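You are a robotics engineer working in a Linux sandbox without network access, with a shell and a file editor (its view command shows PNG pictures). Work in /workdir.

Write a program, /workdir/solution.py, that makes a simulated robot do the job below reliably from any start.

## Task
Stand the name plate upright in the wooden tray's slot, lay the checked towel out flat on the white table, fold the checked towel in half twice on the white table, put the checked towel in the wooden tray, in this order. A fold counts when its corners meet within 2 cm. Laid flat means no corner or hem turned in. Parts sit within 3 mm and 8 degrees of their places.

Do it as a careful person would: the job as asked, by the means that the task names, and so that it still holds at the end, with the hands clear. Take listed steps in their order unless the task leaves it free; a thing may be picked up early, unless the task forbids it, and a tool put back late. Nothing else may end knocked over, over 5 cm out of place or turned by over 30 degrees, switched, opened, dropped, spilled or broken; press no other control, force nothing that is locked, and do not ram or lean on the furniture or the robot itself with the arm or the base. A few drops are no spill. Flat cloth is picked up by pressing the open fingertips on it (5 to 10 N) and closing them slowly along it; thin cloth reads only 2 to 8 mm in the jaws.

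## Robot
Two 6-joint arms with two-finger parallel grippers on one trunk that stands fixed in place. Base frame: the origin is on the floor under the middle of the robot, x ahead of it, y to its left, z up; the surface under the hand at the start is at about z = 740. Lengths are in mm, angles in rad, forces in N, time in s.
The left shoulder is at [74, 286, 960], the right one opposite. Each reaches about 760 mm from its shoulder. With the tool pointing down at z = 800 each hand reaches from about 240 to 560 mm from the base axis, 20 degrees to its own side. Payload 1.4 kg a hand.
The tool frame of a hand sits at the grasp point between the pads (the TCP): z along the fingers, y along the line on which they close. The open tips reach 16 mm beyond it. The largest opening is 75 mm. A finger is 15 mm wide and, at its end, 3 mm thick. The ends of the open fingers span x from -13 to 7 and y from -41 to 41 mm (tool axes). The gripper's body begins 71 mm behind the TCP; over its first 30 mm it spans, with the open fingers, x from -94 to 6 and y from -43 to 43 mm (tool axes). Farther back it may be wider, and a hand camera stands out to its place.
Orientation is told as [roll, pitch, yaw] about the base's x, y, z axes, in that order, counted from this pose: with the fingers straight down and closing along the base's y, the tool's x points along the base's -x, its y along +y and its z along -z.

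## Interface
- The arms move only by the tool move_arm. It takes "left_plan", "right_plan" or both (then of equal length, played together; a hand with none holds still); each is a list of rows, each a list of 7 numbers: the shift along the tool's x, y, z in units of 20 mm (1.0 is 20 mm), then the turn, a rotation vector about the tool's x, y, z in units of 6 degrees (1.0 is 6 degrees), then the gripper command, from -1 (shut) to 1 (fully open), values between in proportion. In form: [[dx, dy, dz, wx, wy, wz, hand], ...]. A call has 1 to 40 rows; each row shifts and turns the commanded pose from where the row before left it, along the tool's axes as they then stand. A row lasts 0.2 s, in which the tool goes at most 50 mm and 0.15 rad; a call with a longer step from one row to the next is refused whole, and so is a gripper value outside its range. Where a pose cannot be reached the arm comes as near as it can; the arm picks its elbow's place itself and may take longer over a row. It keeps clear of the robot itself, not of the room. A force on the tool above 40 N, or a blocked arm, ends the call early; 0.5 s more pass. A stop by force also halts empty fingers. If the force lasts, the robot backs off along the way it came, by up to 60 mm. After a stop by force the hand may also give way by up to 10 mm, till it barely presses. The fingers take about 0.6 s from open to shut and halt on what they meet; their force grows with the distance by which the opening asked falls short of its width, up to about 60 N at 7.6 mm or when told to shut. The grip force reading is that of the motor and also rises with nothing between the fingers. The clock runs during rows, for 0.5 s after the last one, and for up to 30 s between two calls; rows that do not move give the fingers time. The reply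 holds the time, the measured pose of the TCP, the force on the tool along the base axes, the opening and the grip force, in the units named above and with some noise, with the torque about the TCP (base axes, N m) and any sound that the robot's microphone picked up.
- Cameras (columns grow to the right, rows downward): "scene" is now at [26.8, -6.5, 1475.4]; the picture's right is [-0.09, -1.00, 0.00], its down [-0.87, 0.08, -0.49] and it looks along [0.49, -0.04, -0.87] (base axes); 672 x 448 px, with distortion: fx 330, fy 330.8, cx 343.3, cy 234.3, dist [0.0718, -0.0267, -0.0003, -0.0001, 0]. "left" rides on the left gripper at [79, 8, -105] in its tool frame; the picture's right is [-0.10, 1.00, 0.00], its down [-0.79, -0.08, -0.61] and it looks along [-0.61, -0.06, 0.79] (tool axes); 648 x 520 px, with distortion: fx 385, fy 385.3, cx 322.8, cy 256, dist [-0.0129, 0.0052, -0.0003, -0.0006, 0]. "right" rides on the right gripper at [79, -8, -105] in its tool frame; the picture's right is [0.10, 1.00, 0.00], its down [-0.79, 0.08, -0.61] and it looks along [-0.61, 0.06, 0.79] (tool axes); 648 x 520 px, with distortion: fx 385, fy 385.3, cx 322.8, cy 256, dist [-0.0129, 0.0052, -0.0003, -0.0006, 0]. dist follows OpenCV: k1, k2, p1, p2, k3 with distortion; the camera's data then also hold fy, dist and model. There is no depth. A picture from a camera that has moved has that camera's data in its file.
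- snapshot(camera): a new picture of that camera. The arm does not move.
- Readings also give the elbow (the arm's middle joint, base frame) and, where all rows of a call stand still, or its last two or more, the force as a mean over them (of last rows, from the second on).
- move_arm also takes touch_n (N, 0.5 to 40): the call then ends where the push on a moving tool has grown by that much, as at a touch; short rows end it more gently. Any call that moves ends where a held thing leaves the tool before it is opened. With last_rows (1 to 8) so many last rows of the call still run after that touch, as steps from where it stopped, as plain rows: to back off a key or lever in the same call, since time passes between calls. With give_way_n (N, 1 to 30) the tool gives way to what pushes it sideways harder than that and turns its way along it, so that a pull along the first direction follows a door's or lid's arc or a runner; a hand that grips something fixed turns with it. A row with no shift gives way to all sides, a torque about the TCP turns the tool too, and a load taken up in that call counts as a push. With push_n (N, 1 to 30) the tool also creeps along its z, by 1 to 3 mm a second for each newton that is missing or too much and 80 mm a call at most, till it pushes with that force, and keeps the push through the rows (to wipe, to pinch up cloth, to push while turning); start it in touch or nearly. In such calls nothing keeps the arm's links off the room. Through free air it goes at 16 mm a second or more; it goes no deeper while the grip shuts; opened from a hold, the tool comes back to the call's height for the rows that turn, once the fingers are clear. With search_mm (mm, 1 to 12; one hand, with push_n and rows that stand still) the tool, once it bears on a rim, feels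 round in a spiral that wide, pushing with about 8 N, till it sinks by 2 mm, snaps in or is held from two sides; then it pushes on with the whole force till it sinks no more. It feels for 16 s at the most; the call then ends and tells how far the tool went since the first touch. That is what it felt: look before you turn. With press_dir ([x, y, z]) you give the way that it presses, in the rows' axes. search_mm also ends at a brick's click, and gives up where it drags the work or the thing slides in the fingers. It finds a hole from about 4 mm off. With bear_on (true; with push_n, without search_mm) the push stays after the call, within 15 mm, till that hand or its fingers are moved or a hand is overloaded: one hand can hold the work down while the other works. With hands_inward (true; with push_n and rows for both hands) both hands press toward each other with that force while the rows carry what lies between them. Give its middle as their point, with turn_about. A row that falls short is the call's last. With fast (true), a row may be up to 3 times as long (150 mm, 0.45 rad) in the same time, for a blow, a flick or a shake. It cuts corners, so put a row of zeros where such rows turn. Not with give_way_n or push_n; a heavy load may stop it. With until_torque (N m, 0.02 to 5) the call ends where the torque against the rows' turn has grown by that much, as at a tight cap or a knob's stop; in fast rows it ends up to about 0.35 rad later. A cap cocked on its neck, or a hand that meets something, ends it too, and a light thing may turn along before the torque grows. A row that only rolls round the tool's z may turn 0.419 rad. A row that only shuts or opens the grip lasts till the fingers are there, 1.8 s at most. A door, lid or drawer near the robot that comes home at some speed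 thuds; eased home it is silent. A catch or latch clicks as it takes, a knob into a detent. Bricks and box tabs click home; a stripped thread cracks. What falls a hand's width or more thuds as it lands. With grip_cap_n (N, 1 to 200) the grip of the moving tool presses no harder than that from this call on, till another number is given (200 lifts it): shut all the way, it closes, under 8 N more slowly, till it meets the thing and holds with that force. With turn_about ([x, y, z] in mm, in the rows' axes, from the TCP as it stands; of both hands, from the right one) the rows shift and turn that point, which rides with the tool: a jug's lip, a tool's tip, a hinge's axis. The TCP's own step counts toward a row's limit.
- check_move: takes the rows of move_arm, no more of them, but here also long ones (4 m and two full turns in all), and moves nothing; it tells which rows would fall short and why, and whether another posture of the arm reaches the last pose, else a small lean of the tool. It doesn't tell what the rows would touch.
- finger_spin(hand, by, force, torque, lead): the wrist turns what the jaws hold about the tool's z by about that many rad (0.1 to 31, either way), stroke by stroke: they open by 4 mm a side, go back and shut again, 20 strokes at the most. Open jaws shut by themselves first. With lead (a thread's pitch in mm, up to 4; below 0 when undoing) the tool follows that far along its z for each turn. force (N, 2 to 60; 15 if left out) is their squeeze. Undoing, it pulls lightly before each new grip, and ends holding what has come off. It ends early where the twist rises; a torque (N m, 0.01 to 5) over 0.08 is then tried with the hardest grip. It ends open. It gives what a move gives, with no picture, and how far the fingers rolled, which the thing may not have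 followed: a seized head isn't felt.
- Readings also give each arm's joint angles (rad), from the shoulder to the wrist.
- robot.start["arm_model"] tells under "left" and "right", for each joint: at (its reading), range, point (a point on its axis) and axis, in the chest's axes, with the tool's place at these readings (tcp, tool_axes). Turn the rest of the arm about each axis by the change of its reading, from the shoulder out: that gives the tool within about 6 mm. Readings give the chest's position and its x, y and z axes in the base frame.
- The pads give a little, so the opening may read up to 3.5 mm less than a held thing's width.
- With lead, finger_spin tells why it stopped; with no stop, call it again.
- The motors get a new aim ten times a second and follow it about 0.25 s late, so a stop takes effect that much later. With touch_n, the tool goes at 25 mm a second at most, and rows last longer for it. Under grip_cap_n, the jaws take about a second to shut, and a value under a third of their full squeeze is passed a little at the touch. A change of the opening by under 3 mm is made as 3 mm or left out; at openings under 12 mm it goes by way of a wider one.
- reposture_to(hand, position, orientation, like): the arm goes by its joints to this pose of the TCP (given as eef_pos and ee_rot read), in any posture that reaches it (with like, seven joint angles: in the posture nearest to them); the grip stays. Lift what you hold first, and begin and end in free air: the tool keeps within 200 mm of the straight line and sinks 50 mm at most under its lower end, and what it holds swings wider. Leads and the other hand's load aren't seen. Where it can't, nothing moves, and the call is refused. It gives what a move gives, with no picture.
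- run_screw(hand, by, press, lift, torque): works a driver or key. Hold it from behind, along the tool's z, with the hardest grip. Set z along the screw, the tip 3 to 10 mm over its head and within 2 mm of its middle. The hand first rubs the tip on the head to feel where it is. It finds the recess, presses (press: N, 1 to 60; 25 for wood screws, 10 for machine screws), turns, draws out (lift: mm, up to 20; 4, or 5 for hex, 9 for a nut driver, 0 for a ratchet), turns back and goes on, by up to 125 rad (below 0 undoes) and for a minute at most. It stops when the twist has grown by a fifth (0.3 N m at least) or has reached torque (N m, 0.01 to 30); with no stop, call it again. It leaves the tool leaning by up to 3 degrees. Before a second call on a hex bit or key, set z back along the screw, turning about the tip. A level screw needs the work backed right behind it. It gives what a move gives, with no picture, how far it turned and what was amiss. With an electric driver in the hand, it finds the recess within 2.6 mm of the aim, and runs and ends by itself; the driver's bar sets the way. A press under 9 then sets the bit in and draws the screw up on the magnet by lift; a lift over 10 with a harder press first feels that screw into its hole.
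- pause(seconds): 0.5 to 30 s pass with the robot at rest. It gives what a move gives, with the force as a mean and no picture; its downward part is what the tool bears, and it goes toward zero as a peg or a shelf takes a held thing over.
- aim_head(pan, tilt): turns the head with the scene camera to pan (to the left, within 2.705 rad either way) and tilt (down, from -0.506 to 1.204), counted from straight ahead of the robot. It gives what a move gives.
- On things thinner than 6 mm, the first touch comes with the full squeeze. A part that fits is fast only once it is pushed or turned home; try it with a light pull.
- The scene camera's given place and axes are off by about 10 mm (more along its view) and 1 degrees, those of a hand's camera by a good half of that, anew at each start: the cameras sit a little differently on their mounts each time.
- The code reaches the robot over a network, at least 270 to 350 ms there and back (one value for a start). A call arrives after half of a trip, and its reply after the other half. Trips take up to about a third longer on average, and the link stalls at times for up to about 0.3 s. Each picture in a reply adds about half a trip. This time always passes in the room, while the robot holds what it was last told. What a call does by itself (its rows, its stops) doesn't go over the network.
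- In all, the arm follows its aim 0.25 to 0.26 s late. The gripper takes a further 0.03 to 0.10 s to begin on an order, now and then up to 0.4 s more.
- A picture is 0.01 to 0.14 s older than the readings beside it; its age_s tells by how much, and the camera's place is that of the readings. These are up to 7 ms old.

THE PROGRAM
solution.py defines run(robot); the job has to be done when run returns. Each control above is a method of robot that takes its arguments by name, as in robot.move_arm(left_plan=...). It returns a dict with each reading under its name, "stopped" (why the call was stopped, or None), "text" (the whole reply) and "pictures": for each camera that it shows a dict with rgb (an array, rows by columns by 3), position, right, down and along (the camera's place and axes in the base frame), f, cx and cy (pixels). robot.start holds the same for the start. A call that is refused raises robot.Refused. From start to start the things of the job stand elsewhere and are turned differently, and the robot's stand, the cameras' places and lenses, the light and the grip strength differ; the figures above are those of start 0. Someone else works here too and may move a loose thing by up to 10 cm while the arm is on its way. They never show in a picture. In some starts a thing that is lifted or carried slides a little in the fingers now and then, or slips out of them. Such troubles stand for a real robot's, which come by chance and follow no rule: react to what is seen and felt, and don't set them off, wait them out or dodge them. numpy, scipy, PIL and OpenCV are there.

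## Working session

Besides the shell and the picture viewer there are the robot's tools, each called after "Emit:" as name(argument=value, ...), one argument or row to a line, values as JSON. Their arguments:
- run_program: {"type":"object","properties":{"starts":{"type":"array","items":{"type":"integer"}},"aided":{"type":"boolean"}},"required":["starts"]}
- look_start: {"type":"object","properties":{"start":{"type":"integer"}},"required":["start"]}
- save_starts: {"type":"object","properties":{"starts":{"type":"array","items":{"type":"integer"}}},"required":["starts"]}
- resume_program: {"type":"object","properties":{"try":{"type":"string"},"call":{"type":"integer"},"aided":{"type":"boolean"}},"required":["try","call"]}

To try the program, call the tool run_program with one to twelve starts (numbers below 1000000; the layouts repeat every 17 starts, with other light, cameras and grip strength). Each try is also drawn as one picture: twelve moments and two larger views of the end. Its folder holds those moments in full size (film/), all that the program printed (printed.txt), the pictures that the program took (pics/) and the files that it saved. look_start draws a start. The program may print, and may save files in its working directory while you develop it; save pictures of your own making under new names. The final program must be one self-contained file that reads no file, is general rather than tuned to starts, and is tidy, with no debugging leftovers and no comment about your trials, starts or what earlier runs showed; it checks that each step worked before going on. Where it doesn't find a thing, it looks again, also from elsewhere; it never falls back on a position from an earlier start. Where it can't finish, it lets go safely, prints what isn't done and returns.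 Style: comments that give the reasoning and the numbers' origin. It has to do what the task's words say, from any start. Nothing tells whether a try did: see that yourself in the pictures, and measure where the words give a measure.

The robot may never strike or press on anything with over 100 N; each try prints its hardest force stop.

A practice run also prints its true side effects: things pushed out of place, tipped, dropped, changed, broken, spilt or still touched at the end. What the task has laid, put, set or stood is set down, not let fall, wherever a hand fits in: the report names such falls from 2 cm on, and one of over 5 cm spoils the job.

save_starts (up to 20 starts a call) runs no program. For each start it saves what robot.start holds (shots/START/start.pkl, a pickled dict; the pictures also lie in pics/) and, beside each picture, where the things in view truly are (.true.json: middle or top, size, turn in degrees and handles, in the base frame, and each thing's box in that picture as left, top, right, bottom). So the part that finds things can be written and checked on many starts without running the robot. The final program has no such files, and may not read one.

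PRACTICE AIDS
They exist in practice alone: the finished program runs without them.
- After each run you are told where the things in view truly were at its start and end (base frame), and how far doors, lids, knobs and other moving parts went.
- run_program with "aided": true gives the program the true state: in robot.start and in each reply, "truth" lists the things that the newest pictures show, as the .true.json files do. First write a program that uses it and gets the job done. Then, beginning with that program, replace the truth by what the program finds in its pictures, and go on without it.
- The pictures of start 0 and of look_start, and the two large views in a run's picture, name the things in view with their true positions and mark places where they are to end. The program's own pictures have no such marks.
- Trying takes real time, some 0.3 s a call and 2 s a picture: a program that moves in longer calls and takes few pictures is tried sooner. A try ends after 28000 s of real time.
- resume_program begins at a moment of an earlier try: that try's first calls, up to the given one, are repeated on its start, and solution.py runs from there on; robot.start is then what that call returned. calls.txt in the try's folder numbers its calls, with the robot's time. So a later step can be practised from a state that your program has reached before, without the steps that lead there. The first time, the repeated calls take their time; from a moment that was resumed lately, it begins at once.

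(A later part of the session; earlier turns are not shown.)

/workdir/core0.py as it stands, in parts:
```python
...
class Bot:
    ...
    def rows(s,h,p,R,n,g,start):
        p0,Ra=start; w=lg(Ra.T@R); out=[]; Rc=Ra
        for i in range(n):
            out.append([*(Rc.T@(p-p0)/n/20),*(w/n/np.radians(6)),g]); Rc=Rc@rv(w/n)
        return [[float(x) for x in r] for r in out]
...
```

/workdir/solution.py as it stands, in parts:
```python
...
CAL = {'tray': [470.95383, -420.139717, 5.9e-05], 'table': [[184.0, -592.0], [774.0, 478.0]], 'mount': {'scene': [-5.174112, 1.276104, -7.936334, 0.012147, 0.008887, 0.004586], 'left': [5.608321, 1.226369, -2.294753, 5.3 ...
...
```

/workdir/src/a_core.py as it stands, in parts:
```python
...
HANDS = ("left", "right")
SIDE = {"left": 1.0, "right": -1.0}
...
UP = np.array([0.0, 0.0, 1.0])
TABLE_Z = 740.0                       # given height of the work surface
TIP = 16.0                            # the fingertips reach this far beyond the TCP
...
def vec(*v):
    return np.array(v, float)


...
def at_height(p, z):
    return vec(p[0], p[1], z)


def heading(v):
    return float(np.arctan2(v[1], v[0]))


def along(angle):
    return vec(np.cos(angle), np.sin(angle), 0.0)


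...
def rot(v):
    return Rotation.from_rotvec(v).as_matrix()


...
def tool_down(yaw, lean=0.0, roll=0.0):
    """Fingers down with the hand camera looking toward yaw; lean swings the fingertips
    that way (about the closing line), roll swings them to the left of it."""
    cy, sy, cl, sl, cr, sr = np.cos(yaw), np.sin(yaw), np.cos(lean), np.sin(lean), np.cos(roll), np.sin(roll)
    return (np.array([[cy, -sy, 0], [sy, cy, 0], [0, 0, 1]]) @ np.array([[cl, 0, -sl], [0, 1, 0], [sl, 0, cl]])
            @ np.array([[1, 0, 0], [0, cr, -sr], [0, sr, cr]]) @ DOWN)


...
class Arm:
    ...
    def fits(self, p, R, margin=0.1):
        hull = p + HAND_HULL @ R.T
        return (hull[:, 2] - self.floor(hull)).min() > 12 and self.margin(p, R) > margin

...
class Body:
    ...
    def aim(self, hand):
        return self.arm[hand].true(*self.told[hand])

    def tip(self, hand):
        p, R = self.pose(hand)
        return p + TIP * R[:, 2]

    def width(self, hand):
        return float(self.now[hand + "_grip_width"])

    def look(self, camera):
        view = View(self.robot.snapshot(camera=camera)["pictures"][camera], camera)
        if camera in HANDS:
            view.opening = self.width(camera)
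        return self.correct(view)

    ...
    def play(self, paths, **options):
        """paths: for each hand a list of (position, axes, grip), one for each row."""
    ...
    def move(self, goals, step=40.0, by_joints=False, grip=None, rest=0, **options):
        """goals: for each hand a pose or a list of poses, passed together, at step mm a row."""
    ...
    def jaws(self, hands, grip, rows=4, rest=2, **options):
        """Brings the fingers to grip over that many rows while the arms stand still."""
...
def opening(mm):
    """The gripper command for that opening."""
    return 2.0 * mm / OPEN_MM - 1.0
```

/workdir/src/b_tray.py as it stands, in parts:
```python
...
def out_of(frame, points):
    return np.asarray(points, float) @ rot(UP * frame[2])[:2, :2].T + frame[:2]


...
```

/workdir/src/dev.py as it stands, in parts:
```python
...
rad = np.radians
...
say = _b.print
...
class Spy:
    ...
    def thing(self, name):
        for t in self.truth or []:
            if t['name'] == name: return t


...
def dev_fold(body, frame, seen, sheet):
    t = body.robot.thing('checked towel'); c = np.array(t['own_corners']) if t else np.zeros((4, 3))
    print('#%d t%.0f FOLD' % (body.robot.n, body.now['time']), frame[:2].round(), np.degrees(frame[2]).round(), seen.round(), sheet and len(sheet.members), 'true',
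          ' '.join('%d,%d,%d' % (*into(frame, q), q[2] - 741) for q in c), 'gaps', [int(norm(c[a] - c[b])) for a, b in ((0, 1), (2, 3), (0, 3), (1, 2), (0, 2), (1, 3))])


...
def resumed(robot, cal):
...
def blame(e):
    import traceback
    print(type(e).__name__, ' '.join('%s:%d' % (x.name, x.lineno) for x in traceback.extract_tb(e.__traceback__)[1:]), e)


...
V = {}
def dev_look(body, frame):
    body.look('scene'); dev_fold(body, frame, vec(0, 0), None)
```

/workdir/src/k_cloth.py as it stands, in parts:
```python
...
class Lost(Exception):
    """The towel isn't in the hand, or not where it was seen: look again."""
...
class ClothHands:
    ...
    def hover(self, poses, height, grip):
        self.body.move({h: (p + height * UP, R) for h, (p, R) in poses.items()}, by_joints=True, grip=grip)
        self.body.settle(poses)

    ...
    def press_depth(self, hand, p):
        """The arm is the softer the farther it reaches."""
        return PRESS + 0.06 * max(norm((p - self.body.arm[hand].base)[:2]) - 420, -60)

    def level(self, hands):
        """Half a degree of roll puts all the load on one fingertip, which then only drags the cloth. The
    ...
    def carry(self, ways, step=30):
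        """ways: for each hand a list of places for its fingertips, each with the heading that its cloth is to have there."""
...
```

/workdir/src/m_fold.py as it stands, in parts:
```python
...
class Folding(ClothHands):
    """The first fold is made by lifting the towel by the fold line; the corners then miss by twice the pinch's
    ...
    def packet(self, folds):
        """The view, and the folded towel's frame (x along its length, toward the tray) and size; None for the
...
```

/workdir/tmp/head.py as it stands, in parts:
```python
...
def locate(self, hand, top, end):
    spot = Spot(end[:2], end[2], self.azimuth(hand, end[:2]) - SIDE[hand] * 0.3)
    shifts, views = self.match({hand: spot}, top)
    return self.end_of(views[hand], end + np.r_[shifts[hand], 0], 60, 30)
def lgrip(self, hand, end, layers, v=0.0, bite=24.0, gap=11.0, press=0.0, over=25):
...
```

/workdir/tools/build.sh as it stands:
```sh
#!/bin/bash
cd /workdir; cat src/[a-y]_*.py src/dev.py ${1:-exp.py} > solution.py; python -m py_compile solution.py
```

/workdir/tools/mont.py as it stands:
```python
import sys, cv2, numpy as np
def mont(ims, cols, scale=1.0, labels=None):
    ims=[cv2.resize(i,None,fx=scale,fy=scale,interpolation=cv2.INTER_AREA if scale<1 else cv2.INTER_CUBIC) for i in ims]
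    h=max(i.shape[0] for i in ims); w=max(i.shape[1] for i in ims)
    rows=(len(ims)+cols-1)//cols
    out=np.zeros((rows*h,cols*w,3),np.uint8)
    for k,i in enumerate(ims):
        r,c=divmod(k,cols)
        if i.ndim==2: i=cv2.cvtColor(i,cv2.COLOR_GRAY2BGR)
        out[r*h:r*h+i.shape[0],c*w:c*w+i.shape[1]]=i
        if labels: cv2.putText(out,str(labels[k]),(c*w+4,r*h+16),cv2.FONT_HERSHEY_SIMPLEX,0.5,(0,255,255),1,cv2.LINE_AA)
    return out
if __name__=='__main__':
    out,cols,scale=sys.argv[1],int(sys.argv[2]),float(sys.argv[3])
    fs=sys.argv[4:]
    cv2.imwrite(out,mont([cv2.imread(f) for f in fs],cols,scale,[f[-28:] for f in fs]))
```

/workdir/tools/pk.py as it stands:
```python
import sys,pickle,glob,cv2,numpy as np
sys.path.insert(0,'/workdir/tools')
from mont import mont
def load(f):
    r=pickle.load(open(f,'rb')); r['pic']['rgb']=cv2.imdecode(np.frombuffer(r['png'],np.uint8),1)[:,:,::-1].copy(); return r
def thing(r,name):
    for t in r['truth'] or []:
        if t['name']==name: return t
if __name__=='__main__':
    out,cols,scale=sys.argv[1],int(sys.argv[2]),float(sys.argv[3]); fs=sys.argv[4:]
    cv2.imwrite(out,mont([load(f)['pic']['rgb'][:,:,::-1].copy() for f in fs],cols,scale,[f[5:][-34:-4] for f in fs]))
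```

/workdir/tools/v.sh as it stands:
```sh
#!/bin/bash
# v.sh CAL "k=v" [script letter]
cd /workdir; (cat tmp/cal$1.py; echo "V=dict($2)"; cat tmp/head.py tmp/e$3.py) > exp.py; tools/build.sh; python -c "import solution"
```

View /workdir/tmp/a.png

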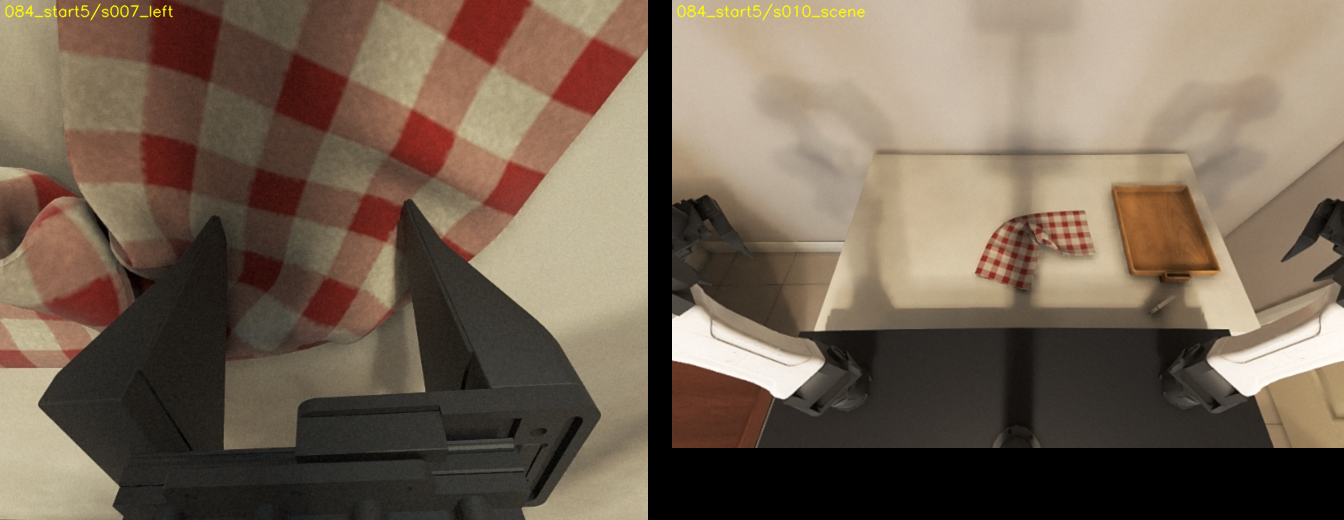

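```bash
cd /workdir
cat >> tmp/head.py <<'E'
def pair_poses(mid,ang,span,lean):
    # ang: outward heading of the end
    out={}
    for h in HANDS:
        side=-SIDE[h]*along(ang+np.pi/2); R=tool_down(heading(-side),lean)
        out[h]=(mid+span/2*side-TIP*R[:,2],R)
    return out
def pair_go(f,way,span,lean,step=20,tilt=0):
    b=f.body; goals={h:[] for h in HANDS}
    for mid,ang in way:
        for t in np.radians(np.arange(0,70,5)):
            ps=pair_poses(mid,ang,span,lean); A=rot(t*along(ang+np.pi/2))
            ps={h:(p+TIP*R[:,2]-TIP*(A@R)[:,2],A@R) for h,(p,R) in ps.items()}
            if all(b.arm[h].fits(*ps[h],0.1) for h in HANDS): break
        else: raise Lost('pair %s'%mid)
        if t: say('tilt',mid,np.degrees(t).round())
        for h in HANDS: goals[h].append(ps[h])
    st=b.move(goals,step=step)
    if st: say('STOP',st)
def pair_pinch(f,end,d,wide,span,lean,press=0):
    b=f.body; mid=np.r_[out_of(end,(-d,0)),TABLE_Z+2.3+3]
    ps=pair_poses(mid+50*UP,end[2],span+120,lean); f.hover(ps,0,opening(wide))
    ps=pair_poses(mid,end[2],span,lean)
    say('hover',b.move({h:(p+25*UP,R) for h,(p,R) in ps.items()},step=15,rest=1),[b.tip(h) for h in HANDS])
    b.move({h:[(p+10*UP,R),(p-(f.press_depth(h,p)+press)*UP,R)] for h,(p,R) in ps.items()},step=9,rest=1)
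    f.level(HANDS); b.look('left'); b.look('right')
    if b.jaws(HANDS,-1.0,rows=6): b.jaws(HANDS,-1.0,rows=2)
    say('closed',[(b.width(h),b.tip(h)) for h in HANDS]); b.look('left'); b.look('right')
    for h in HANDS: f.holds[h]=0.0
    return mid
E
cat > tmp/eW.py <<'E'
def run(robot):
    r,s=resumed(robot,CAL); f=Folding(s); b=s.body; d=V.get('d',38); wide=V.get('wide',60); span=V.get('span',120); lean=rad(V.get('lean',30))
    try:
        top=f.look(); end=vec(308,35,rad(165))
        end=locate(f,'left',top,end); dev_fold(b,end,vec(0,0),None)
        mid=pair_pinch(f,end,d,wide,span,lean); dev_fold(b,end,vec(0,0),None)
        L=437-d-wide/2+10; A=np.pi; x0=V.get('x0',330); drag=V.get('drag',40)
        pair_go(f,[(mid+20*UP,end[2]),(mid+70*UP+vec(20,0,0),end[2])],span,lean,12); b.look('left'); dev_look(b,end); say([b.width(h) for h in HANDS])
        pair_go(f,[(vec(420,0,950),A),(vec(400,0,740+L+30),A),(vec(x0-drag,0,740+L+30),A)],span,lean); b.jaws(HANDS,-1.0,rows=1,rest=4); dev_look(b,vec(0,0,0)); b.look('left'); b.look('right')
        pair_go(f,[(vec(x0-drag,0,740+L),A),(vec(x0+40,0,740+L-35),A),(vec(x0+225,0,740+L-215),A)],span,lean,15); dev_look(b,vec(0,0,0)); b.look('left'); b.look('right')
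        c=np.array(r.thing('checked towel')['own_corners']); low=c[np.argsort(c[:,2])[:2]].mean(0); say('low',low)
        high=vec(x0+225,0,740+L-215); goal=vec(low[0]+d+wide/2-10-V.get('short',4),low[1]-78,740+16)
        pair_go(f,[(goal + (high - goal) * (1 - np.sin(a), 1 - np.sin(a), np.cos(a) ** 1.3),A) for a in np.linspace(0, 1.57, 8)],span,lean,15); dev_look(b,vec(0,0,0)); b.look('left')
        ps=pair_poses(at_height(goal,740+7),A,span,lean)
        b.move({h:(p-(f.press_depth(h,p)-8)*UP,R) for h,(p,R) in ps.items()},step=9)
        b.play({h:[(b.aim(h)[0]+vec(-w/2,0,0),b.aim(h)[1],opening(w+3)) for w in np.r_[np.linspace(0,wide,8),wide]] for h in HANDS}); f.holds={}
        b.move({h:(b.aim(h)[0]+vec(0,SIDE[h]*20,70),b.aim(h)[1]) for h in HANDS},step=15); b.look('left')
        f.packet(2)
    except Exception as e: blame(e); say('not done', repr(e))
    say(V,''.join(l for l in open('log.txt') if 'offset' not in l and 'level' not in l)[-2500:])
E
tools/v.sh 57_5 "" W
```

```text
(no output)
```

Emit:
resume_program(
  try="084_start5",
  call=162,
  aided=true,
)

```text
start 5: the program ran to its end; ended at 432 s after 39 calls; force stops 0; side effects: none; picture: runs/085_start5/film.png
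truly, at the start (base frame, mm): name plate middle [238.0, -357.0, 768.0], turned -58.0 degrees; checked towel middle [447.0, 238.0, 759.0], its own corners [[408.0, 245.0, 741.0], [339.0, 164.0, 770.0], [445.0, 144.0, 741.0], [608.0, 287.0, 741.0]], 30% lying open; white table top [480.0, -55.0, 740.0], turned -90.0 degrees; linen tray top [470.0, -420.0, 746.0], turned -90.0 degrees; wooden tray middle [461.0, -420.0, 755.0], turned -90.0 degrees
truly, at the end (base frame, mm): name plate middle [238.0, -357.0, 768.0], turned -58.0 degrees; checked towel middle [364.0, 72.0, 746.0], its own corners [[259.0, 135.0, 741.0], [251.0, 130.0, 741.0], [301.0, 156.0, 741.0], [291.0, 157.0, 742.0]], 27% lying open; white table top [480.0, -55.0, 740.0], turned -90.0 degrees; linen tray top [470.0, -420.0, 746.0], turned -90.0 degrees; wooden tray middle [461.0, -420.0, 755.0], turned -90.0 degrees
hover False [array([354.7,  60.1, 774.6]), array([315.6, -50. , 772.9])]
closed [(3.1, array([357.6,  53.8, 747.5])), (0.4, array([321.1, -44.8, 743.1]))]
[3.1, 0.4]
tilt [ 400.    0. 1149.] 25.0
tilt [ 290.    0. 1149.] 20.0
tilt [ 290.    0. 1119.] 15.0
tilt [ 370.    0. 1084.] 10.0
tilt [555.   0. 904.] 10.0
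low [303.  135.5 741. ]
tilt [555.   0. 904.] 10.0
{}    end [ 0.7 13.5] [-60.4 -65.    0.7  84.7] 160.7
#6 t370 FOLD [301.  18.] 161.0 [0. 0.] None true -303,141,1 -299,141,0 6,-90,0 0,-96,1 gaps [4, 8, 386, 383, 386, 383]
#18 t393 FOLD [301.  18.] 161.0 [0. 0.] None true -306,131,1 -303,131,0 -28,-90,0 -25,-93,6 gaps [3, 7, 359, 352, 355, 357]
#21 t396 FOLD [301.  18.] 161.0 [0. 0.] None true -308,123,1 -304,124,0 -49,-104,60 -36,-103,69 gaps [4, 16, 360, 347, 350, 358]
#24 t405 FOLD [0. 0.] 0.0 [0. 0.] None true 332,126,34 320,128,31 286,93,395 272,92,399 gaps [12, 14, 371, 367, 365, 372]
#28 t412 FOLD [0. 0.] 0.0 [0. 0.] None true 307,138,0 299,133,0 550,98,154 536,97,160 gaps [9, 15, 282, 296, 290, 288]
#32 t419 FOLD [0. 0.] 0.0 [0. 0.] None true 307,138,1 299,132,0 357,158,9 344,157,18 gaps [10, 15, 44, 64, 54, 54]
#39 t431 FOLD [370.  65.] -5.0 [213. 184.] 12 true -117,58,0 -124,53,0 -77,83,0 -87,83,1 gaps [9, 10, 38, 56, 46, 48]
```

```bash
cd /workdir && python tools/pk.py tmp/a.png 5 0.6 $(ls runs/085_start5/s0*.pkl | sed -n '3,22p')
```

```text
(no output)
```

```bash
cd /workdir && cat runs/085_start5/log.txt | grep level
```

```text
   level l 0.18
   level r -0.19
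   level l 0.01
   level r -0.14
   level r 0.26
```

View /workdir/tmp/a.png

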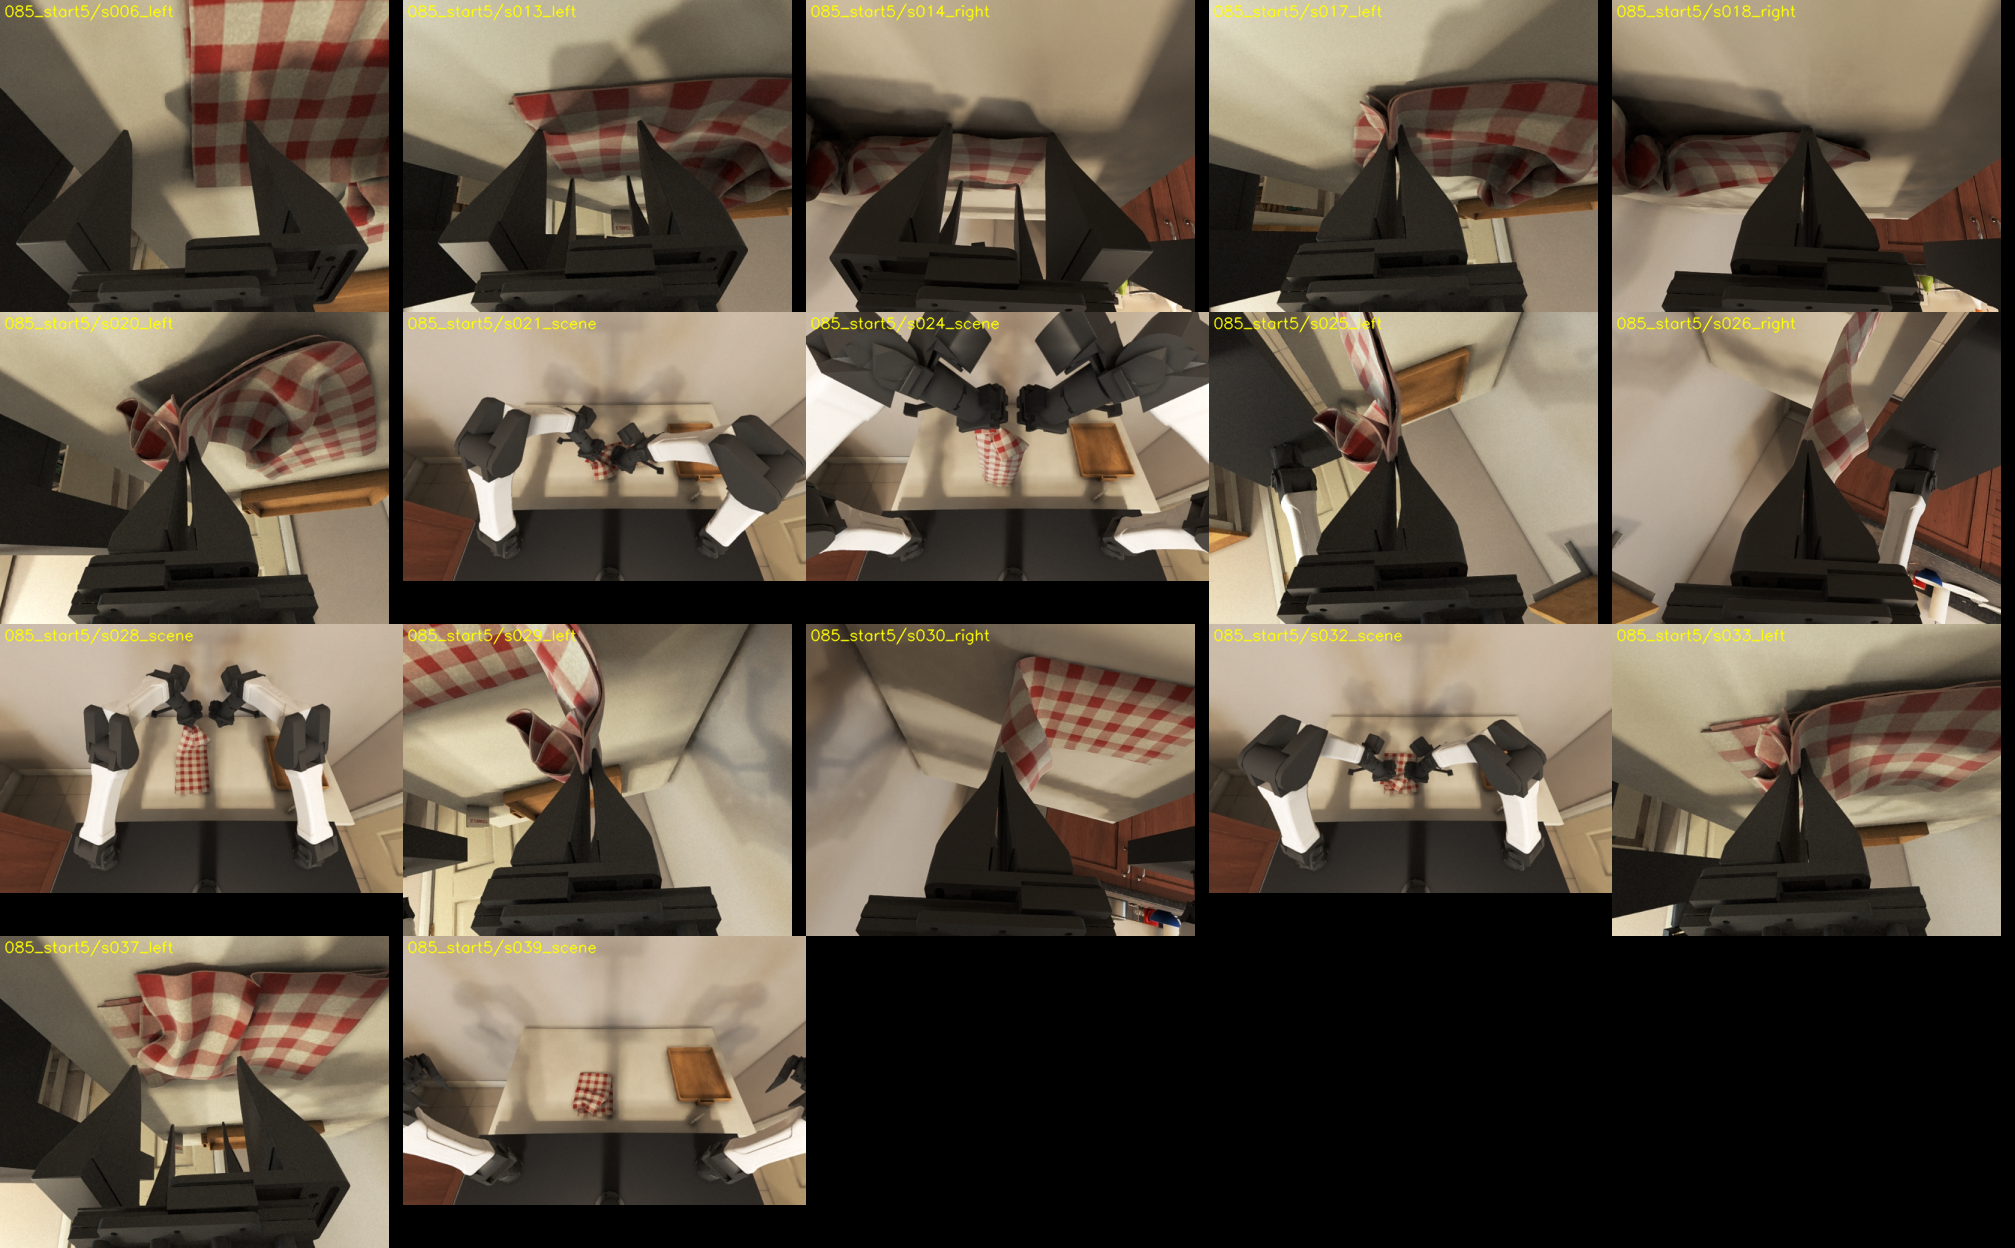

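```bash
cd /workdir
cat > tmp/eJ.py <<'E'
def run(robot):
    r,s=resumed(robot,CAL); f=Folding(s); b=s.body; bite=V.get('bite',38); v=V.get('v',55); hand='right'
    try:
        top,frame,size=f.packet(1)
        end=locate(f,hand,top,np.r_[out_of(frame,(size[0]/2,0)),frame[2]]); dev_fold(b,end,vec(0,0),None)
        pin,up=lgrip(f,hand,end,2,v,bite); inward=np.pi/2; L=437-bite; x=V.get('x',450); y0=V.get('y0',-130); drag=V.get('drag',50)
        go=lambda way,step=20: f.carry({hand:[(t,inward) for t in way]},step=step)
        go([pin+20*UP,pin+vec(0,25,70)],12); b.look(hand); dev_fold(b,end,vec(0,0),None)
        go([pin+vec(0,110,300),vec(x,y0-drag,740+L+30)],25); b.jaws([hand],-1.0,rows=1,rest=4); dev_look(b,vec(0,0,0)); b.look(hand)
        high=vec(x,y0+225,740+L-215)
        go([vec(x,y0-drag,740+L),vec(x,y0+40,740+L-35),high],15); dev_look(b,vec(0,0,0)); b.look(hand)
        c=np.array(r.thing('checked towel')['own_corners']); low=c[np.argsort(c[:,2])[:2]].mean(0); say('low',low)
        goal=vec(low[0]-(79-v),low[1]+V.get('short',20),740+8)
        arc=[goal + (high - goal) * (1 - np.sin(a), 1 - np.sin(a), np.cos(a) ** 1.3) for a in np.linspace(0, 1.57, 8)]
        go(arc[:5],15); b.look(hand); go(arc[5:],15); dev_look(b,vec(0,0,0)); b.look(hand); say('tip',b.tip(hand),goal)
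        p,R=b.aim(hand); b.play({hand:[(p+vec(0,-w/2,0),R,opening(w+4)) for w in (0,10,20,30,40,40)]}); f.holds={}
        b.move({hand:(b.aim(hand)[0]+70*UP,R)},step=15); b.look(hand)
        f.packet(2)
    except Exception as e: blame(e); say('not done', repr(e))
    say(V,''.join(l for l in open('log.txt') if 'offset' not in l and 'level' not in l)[-2500:])
E
tools/v.sh 57_5 "v=55" J
```

```text
(no output)
```

Emit:
resume_program(
  try="057_start5",
  call=152,
  aided=true,
)

```text
start 5: the program ran to its end; ended at 389 s after 30 calls; force stops 0; side effects: none; picture: runs/086_start5/film.png
truly, at the start (base frame, mm): name plate middle [238.0, -357.0, 768.0], turned -58.0 degrees; checked towel middle [447.0, 238.0, 759.0], its own corners [[408.0, 245.0, 741.0], [339.0, 164.0, 770.0], [445.0, 144.0, 741.0], [608.0, 287.0, 741.0]], 30% lying open; white table top [480.0, -55.0, 740.0], turned -90.0 degrees; linen tray top [470.0, -420.0, 746.0], turned -90.0 degrees; wooden tray middle [461.0, -420.0, 755.0], turned -90.0 degrees
truly, at the end (base frame, mm): name plate middle [238.0, -357.0, 768.0], turned -58.0 degrees; checked towel middle [478.0, -46.0, 750.0], its own corners [[451.0, -113.0, 746.0], [447.0, -99.0, 743.0], [497.0, -116.0, 741.0], [447.0, -102.0, 741.0]], 29% lying open; white table top [480.0, -55.0, 740.0], turned -90.0 degrees; linen tray top [470.0, -420.0, 746.0], turned -90.0 degrees; wooden tray middle [461.0, -420.0, 755.0], turned -90.0 degrees
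#10 closed right 55 4.3 [ 3.9 -2.5  0.3]
low [ 472.  -109.5  741. ]
tip [450.8 -87.8 755.3] [448.  -89.5 748. ]
{'v': 55} #2 t340 FOLD [426.   4.] -90.0 [434. 158.] 44 true 217,72,1 216,69,0 -217,63,0 -212,69,2 gaps [3, 8, 430, 434, 435, 429]
   end [ 3.6 -2.4] [-60.6 -74.1   3.6  76.1] -88.5
#6 t346 FOLD [ 428. -217.] -89.0 [0. 0.] None true -1,72,1 -2,69,0 -436,71,0 -431,77,2 gaps [3, 8, 430, 434, 435, 429]
#13 t357 FOLD [ 428. -217.] -89.0 [0. 0.] None true -59,67,70 -60,57,66 -430,71,0 -426,77,2 gaps [10, 7, 373, 376, 377, 372]
#16 t364 FOLD [0. 0.] 0.0 [0. 0.] None true 457,-176,446 452,-175,437 470,-103,35 421,-139,44 gaps [10, 61, 405, 408, 417, 395]
#19 t372 FOLD [0. 0.] 0.0 [0. 0.] None true 460,93,195 454,93,187 497,-116,0 448,-102,0 gaps [10, 50, 276, 283, 288, 270]
#24 t379 FOLD [0. 0.] 0.0 [0. 0.] None true 464,-89,15 454,-89,11 497,-116,0 447,-102,0 gaps [10, 51, 26, 51, 45, 18]
#30 t388 FOLD [496. -68.] -74.0 [266. 207.] 8 true 30,-55,5 16,-55,2 46,-12,0 18,-56,0 gaps [14, 51, 12, 52, 46, 3]
```

```bash
cd /workdir && python tools/pk.py tmp/a.png 4 0.7 $(ls runs/086_start5/s0*.pkl | sed -n '3,22p')
```

```text
(no output)
```

View /workdir/tmp/a.png

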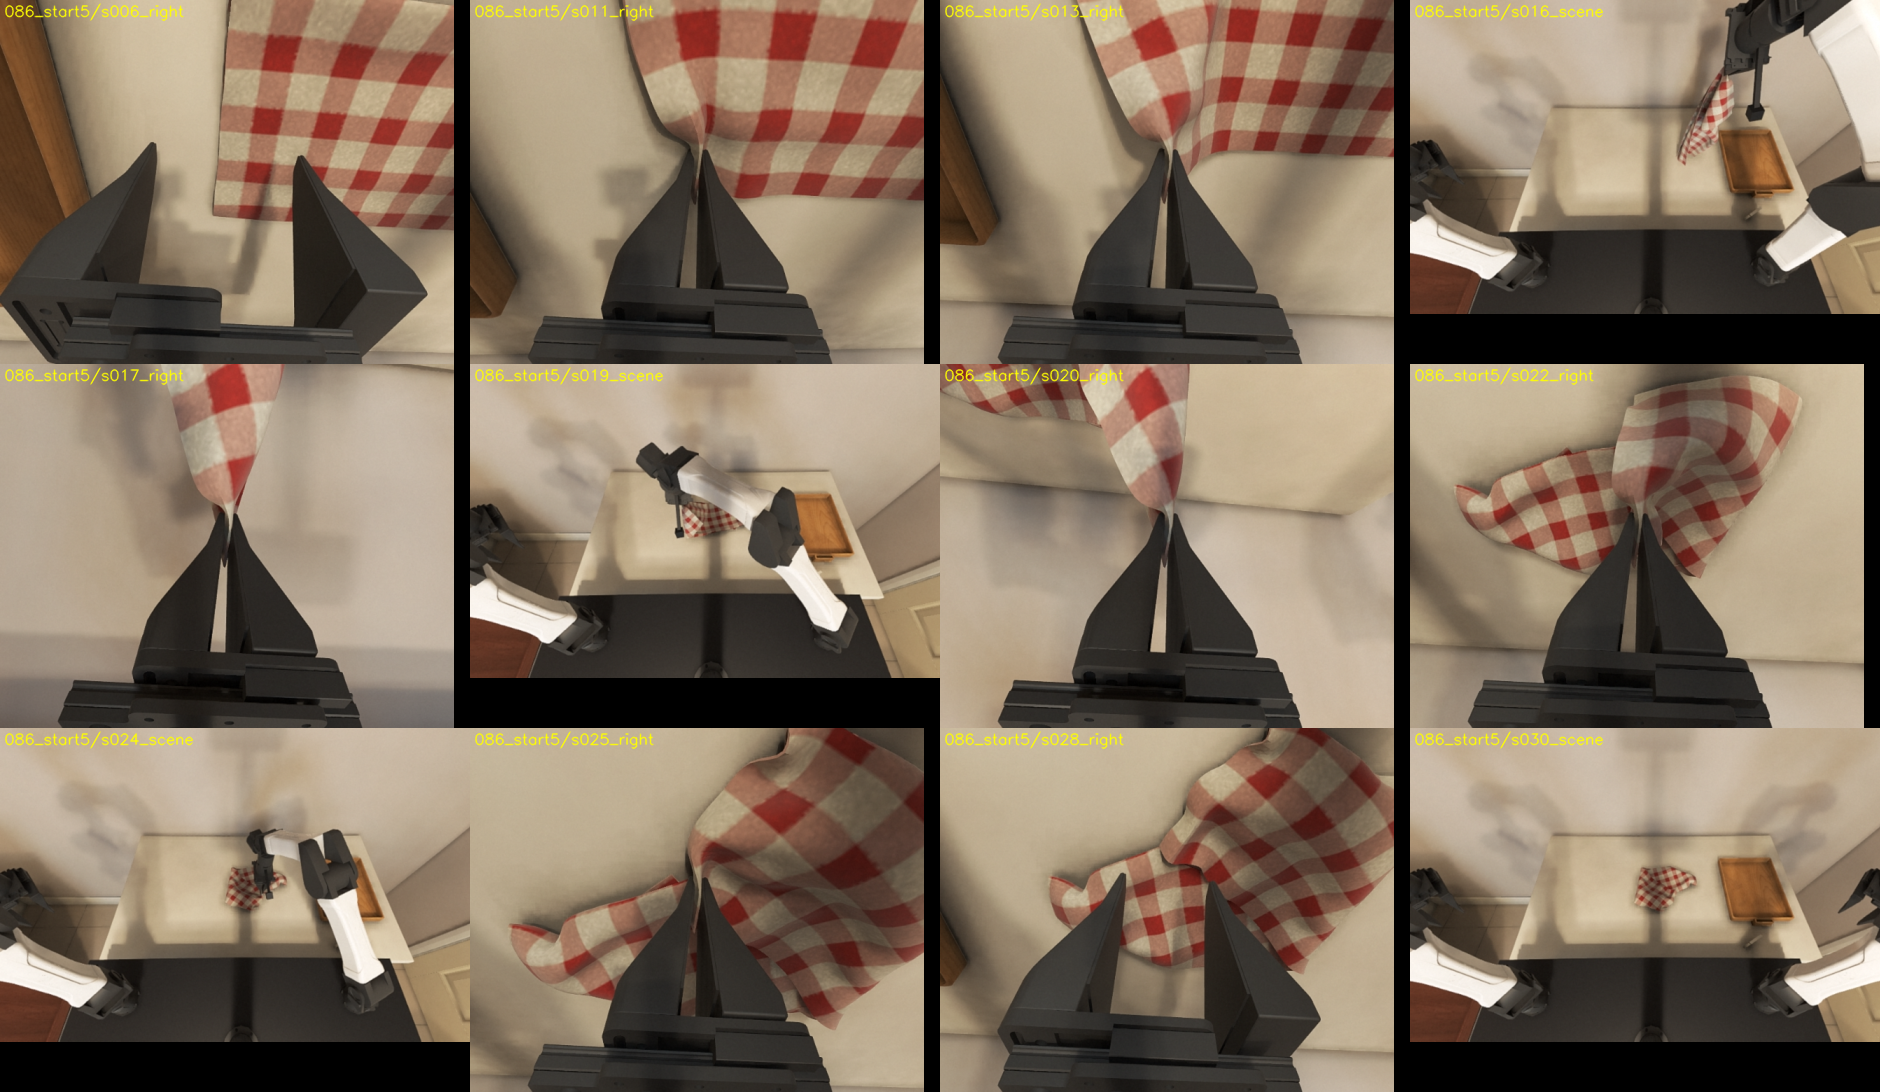

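```bash
cd /workdir
cat >> tmp/head.py <<'E'
def pair_edge(f,end,bite,span,lean,gap=11.0):
    b=f.body; thick=2.3; out=along(end[2]); wide=bite+gap
    mid=np.r_[out_of(end,(-bite,0)),TABLE_Z+thick+6*np.sin(lean)]
    def roll(width): return rot(np.arcsin(thick / (width + 3)) * np.cross(UP, out))
    def pose(inner, R, width): return inner + width / 2 * R[:, 1] * np.sign(R[:, 1] @ out) - TIP * R[:, 2], R
    f.hover(pair_poses(mid+50*UP+wide/2*out,end[2],span+120,lean),0,opening(wide))
    ps={h:(p+TIP*R[:,2],roll(wide)@R) for h,(p,R) in pair_poses(mid,end[2],span,lean).items()}
    say('hover',b.move({h:pose(p+25*UP,R,wide) for h,(p,R) in ps.items()},step=15,rest=1),[b.tip(h) for h in HANDS])
    b.move({h:[pose(p+z*UP,R,wide) for z in (10,-f.press_depth(h,p))] for h,(p,R) in ps.items()},step=9,rest=1)
    f.level(HANDS); b.look('left'); b.look('right'); rows={}
    for h in HANDS:
        p,R=b.aim(h); inner=p-pose(np.zeros(3),R,wide)[0]; R=roll(bite)@roll(wide).T@R
        rows[h]=[(*pose(inner,R,w),opening(w)) for w in np.r_[wide-6:0:-6,0,0,0]]; f.holds[h]=0.0
    if b.play(rows): b.jaws(HANDS,-1.0,rows=2)
    say('closed',[(b.width(h),b.tip(h)) for h in HANDS],mid); b.look('left'); b.look('right')
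    return mid
E
cat > tmp/eX.py <<'E'
def run(robot):
    r,s=resumed(robot,CAL); f=Folding(s); b=s.body; bite=V.get('bite',38); span=V.get('span',124); lean=rad(V.get('lean',30))
    try:
        e0=vec(301,18,rad(161)); end=np.r_[out_of(e0,(3,-14)),e0[2]]
        mid=pair_edge(f,end,bite,span,lean); dev_fold(b,end,vec(0,0),None); span-=V.get('less',4)
        L=437-bite; A=np.pi; x0=V.get('x0',330); drag=V.get('drag',50)
        pair_go(f,[(mid+20*UP,end[2]),(mid+70*UP+vec(20,0,0),end[2])],span,lean,12); b.look('left'); b.look('right'); say([b.width(h) for h in HANDS])
        pair_go(f,[(vec(420,0,950),A),(vec(400,0,740+L+25),A),(vec(x0-drag,0,740+L+25),A)],span,lean); b.jaws(HANDS,-1.0,rows=1,rest=4); dev_look(b,vec(0,0,0))
        high=vec(x0+225,0,740+L-215)
        pair_go(f,[(vec(x0-drag,0,740+L),A),(vec(x0+40,0,740+L-35),A),(high,A)],span,lean,15); dev_look(b,vec(0,0,0))
        c=np.array(r.thing('checked towel')['own_corners']); low=c[np.argsort(c[:,2])[:2]].mean(0); say('low',low)
        goal=vec(low[0]+V.get('short',17),low[1]-78,740+8)
        arc=[(goal + (high - goal) * (1 - np.sin(a), 1 - np.sin(a), np.cos(a) ** 1.3),A) for a in np.linspace(0, 1.57, 8)]
        pair_go(f,arc[:6],span,lean,15); b.look('left'); b.look('right')
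        pair_go(f,arc[6:],span,lean,15); dev_look(b,vec(0,0,0)); b.look('left'); b.look('right'); say('tips',goal,[b.tip(h) for h in HANDS])
        b.play({h:[(b.aim(h)[0]+vec(-w/2,0,0),b.aim(h)[1],opening(w+4)) for w in (0,10,20,30,40,40)] for h in HANDS}); f.holds={}
        b.move({h:(b.aim(h)[0]+vec(0,SIDE[h]*20,70),b.aim(h)[1]) for h in HANDS},step=15); b.look('left'); b.look('right')
        f.packet(2)
    except Exception as e: blame(e); say('not done', repr(e))
    say(V,''.join(l for l in open('log.txt') if 'offset' not in l and 'level' not in l)[-2500:])
E
tools/v.sh 57_5 "" X
```

```text
(no output)
```

Emit:
resume_program(
  try="084_start5",
  call=162,
  aided=true,
)

```text
start 5: the program ran to its end; ended at 417 s after 32 calls; force stops 0; side effects: none; picture: runs/087_start5/film.png
truly, at the start (base frame, mm): name plate middle [238.0, -357.0, 768.0], turned -58.0 degrees; checked towel middle [447.0, 238.0, 759.0], its own corners [[408.0, 245.0, 741.0], [339.0, 164.0, 770.0], [445.0, 144.0, 741.0], [608.0, 287.0, 741.0]], 30% lying open; white table top [480.0, -55.0, 740.0], turned -90.0 degrees; linen tray top [470.0, -420.0, 746.0], turned -90.0 degrees; wooden tray middle [461.0, -420.0, 755.0], turned -90.0 degrees
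truly, at the end (base frame, mm): name plate middle [238.0, -357.0, 768.0], turned -58.0 degrees; checked towel middle [386.0, 7.0, 745.0], its own corners [[292.0, 81.0, 742.0], [280.0, 72.0, 741.0], [301.0, 78.0, 744.0], [279.0, 83.0, 749.0]], 26% lying open; white table top [480.0, -55.0, 740.0], turned -90.0 degrees; linen tray top [470.0, -420.0, 746.0], turned -90.0 degrees; wooden tray middle [461.0, -420.0, 755.0], turned -90.0 degrees
hover False [array([333.6,  85. , 773.7]), array([294.7, -28.4, 772.7])]
closed [(3.9, array([358.8,  69.6, 745. ])), (6.6, array([323.9, -24.6, 744.1]))] [338.7  19.8 745.3]
[3.9, 6.6]
tilt [ 400.    0. 1164.] 30.0
tilt [ 280.    0. 1164.] 25.0
tilt [ 280.    0. 1139.] 20.0
tilt [ 370.    0. 1104.] 15.0
tilt [555.   0. 924.] 10.0
low [288.   75.5 741. ]
tilt [555.   0. 924.] 10.0
tips [305.   -2.5 748. ] [array([305.5,  55.2, 754.4]), array([308.7, -58.3, 753.9])]
{} #11 t378 FOLD [303.  32.] 161.0 [0. 0.] None true -306,154,1 -302,155,0 -38,-71,0 -37,-76,3 gaps [4, 5, 354, 347, 350, 351]
#17 t390 FOLD [0. 0.] 0.0 [0. 0.] None true 305,69,15 285,65,10 277,74,418 275,79,421 gaps [21, 6, 407, 408, 404, 411]
#19 t397 FOLD [0. 0.] 0.0 [0. 0.] None true 294,80,0 282,71,0 553,74,183 551,79,186 gaps [15, 6, 317, 327, 317, 327]
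#24 t405 FOLD [0. 0.] 0.0 [0. 0.] None true 294,80,0 282,71,0 305,75,8 304,80,12 gaps [15, 6, 15, 24, 14, 26]
#32 t416 FOLD [396.   5.] -0.0 [222. 167.] 24 true -104,75,1 -116,66,0 -95,72,3 -117,77,8 gaps [15, 23, 14, 22, 9, 13]
```

```bash
cd /workdir && python tools/pk.py tmp/a.png 4 0.7 $(ls runs/087_start5/s0*.pkl | sed -n '1,22p')
```

```text
(no output)
```

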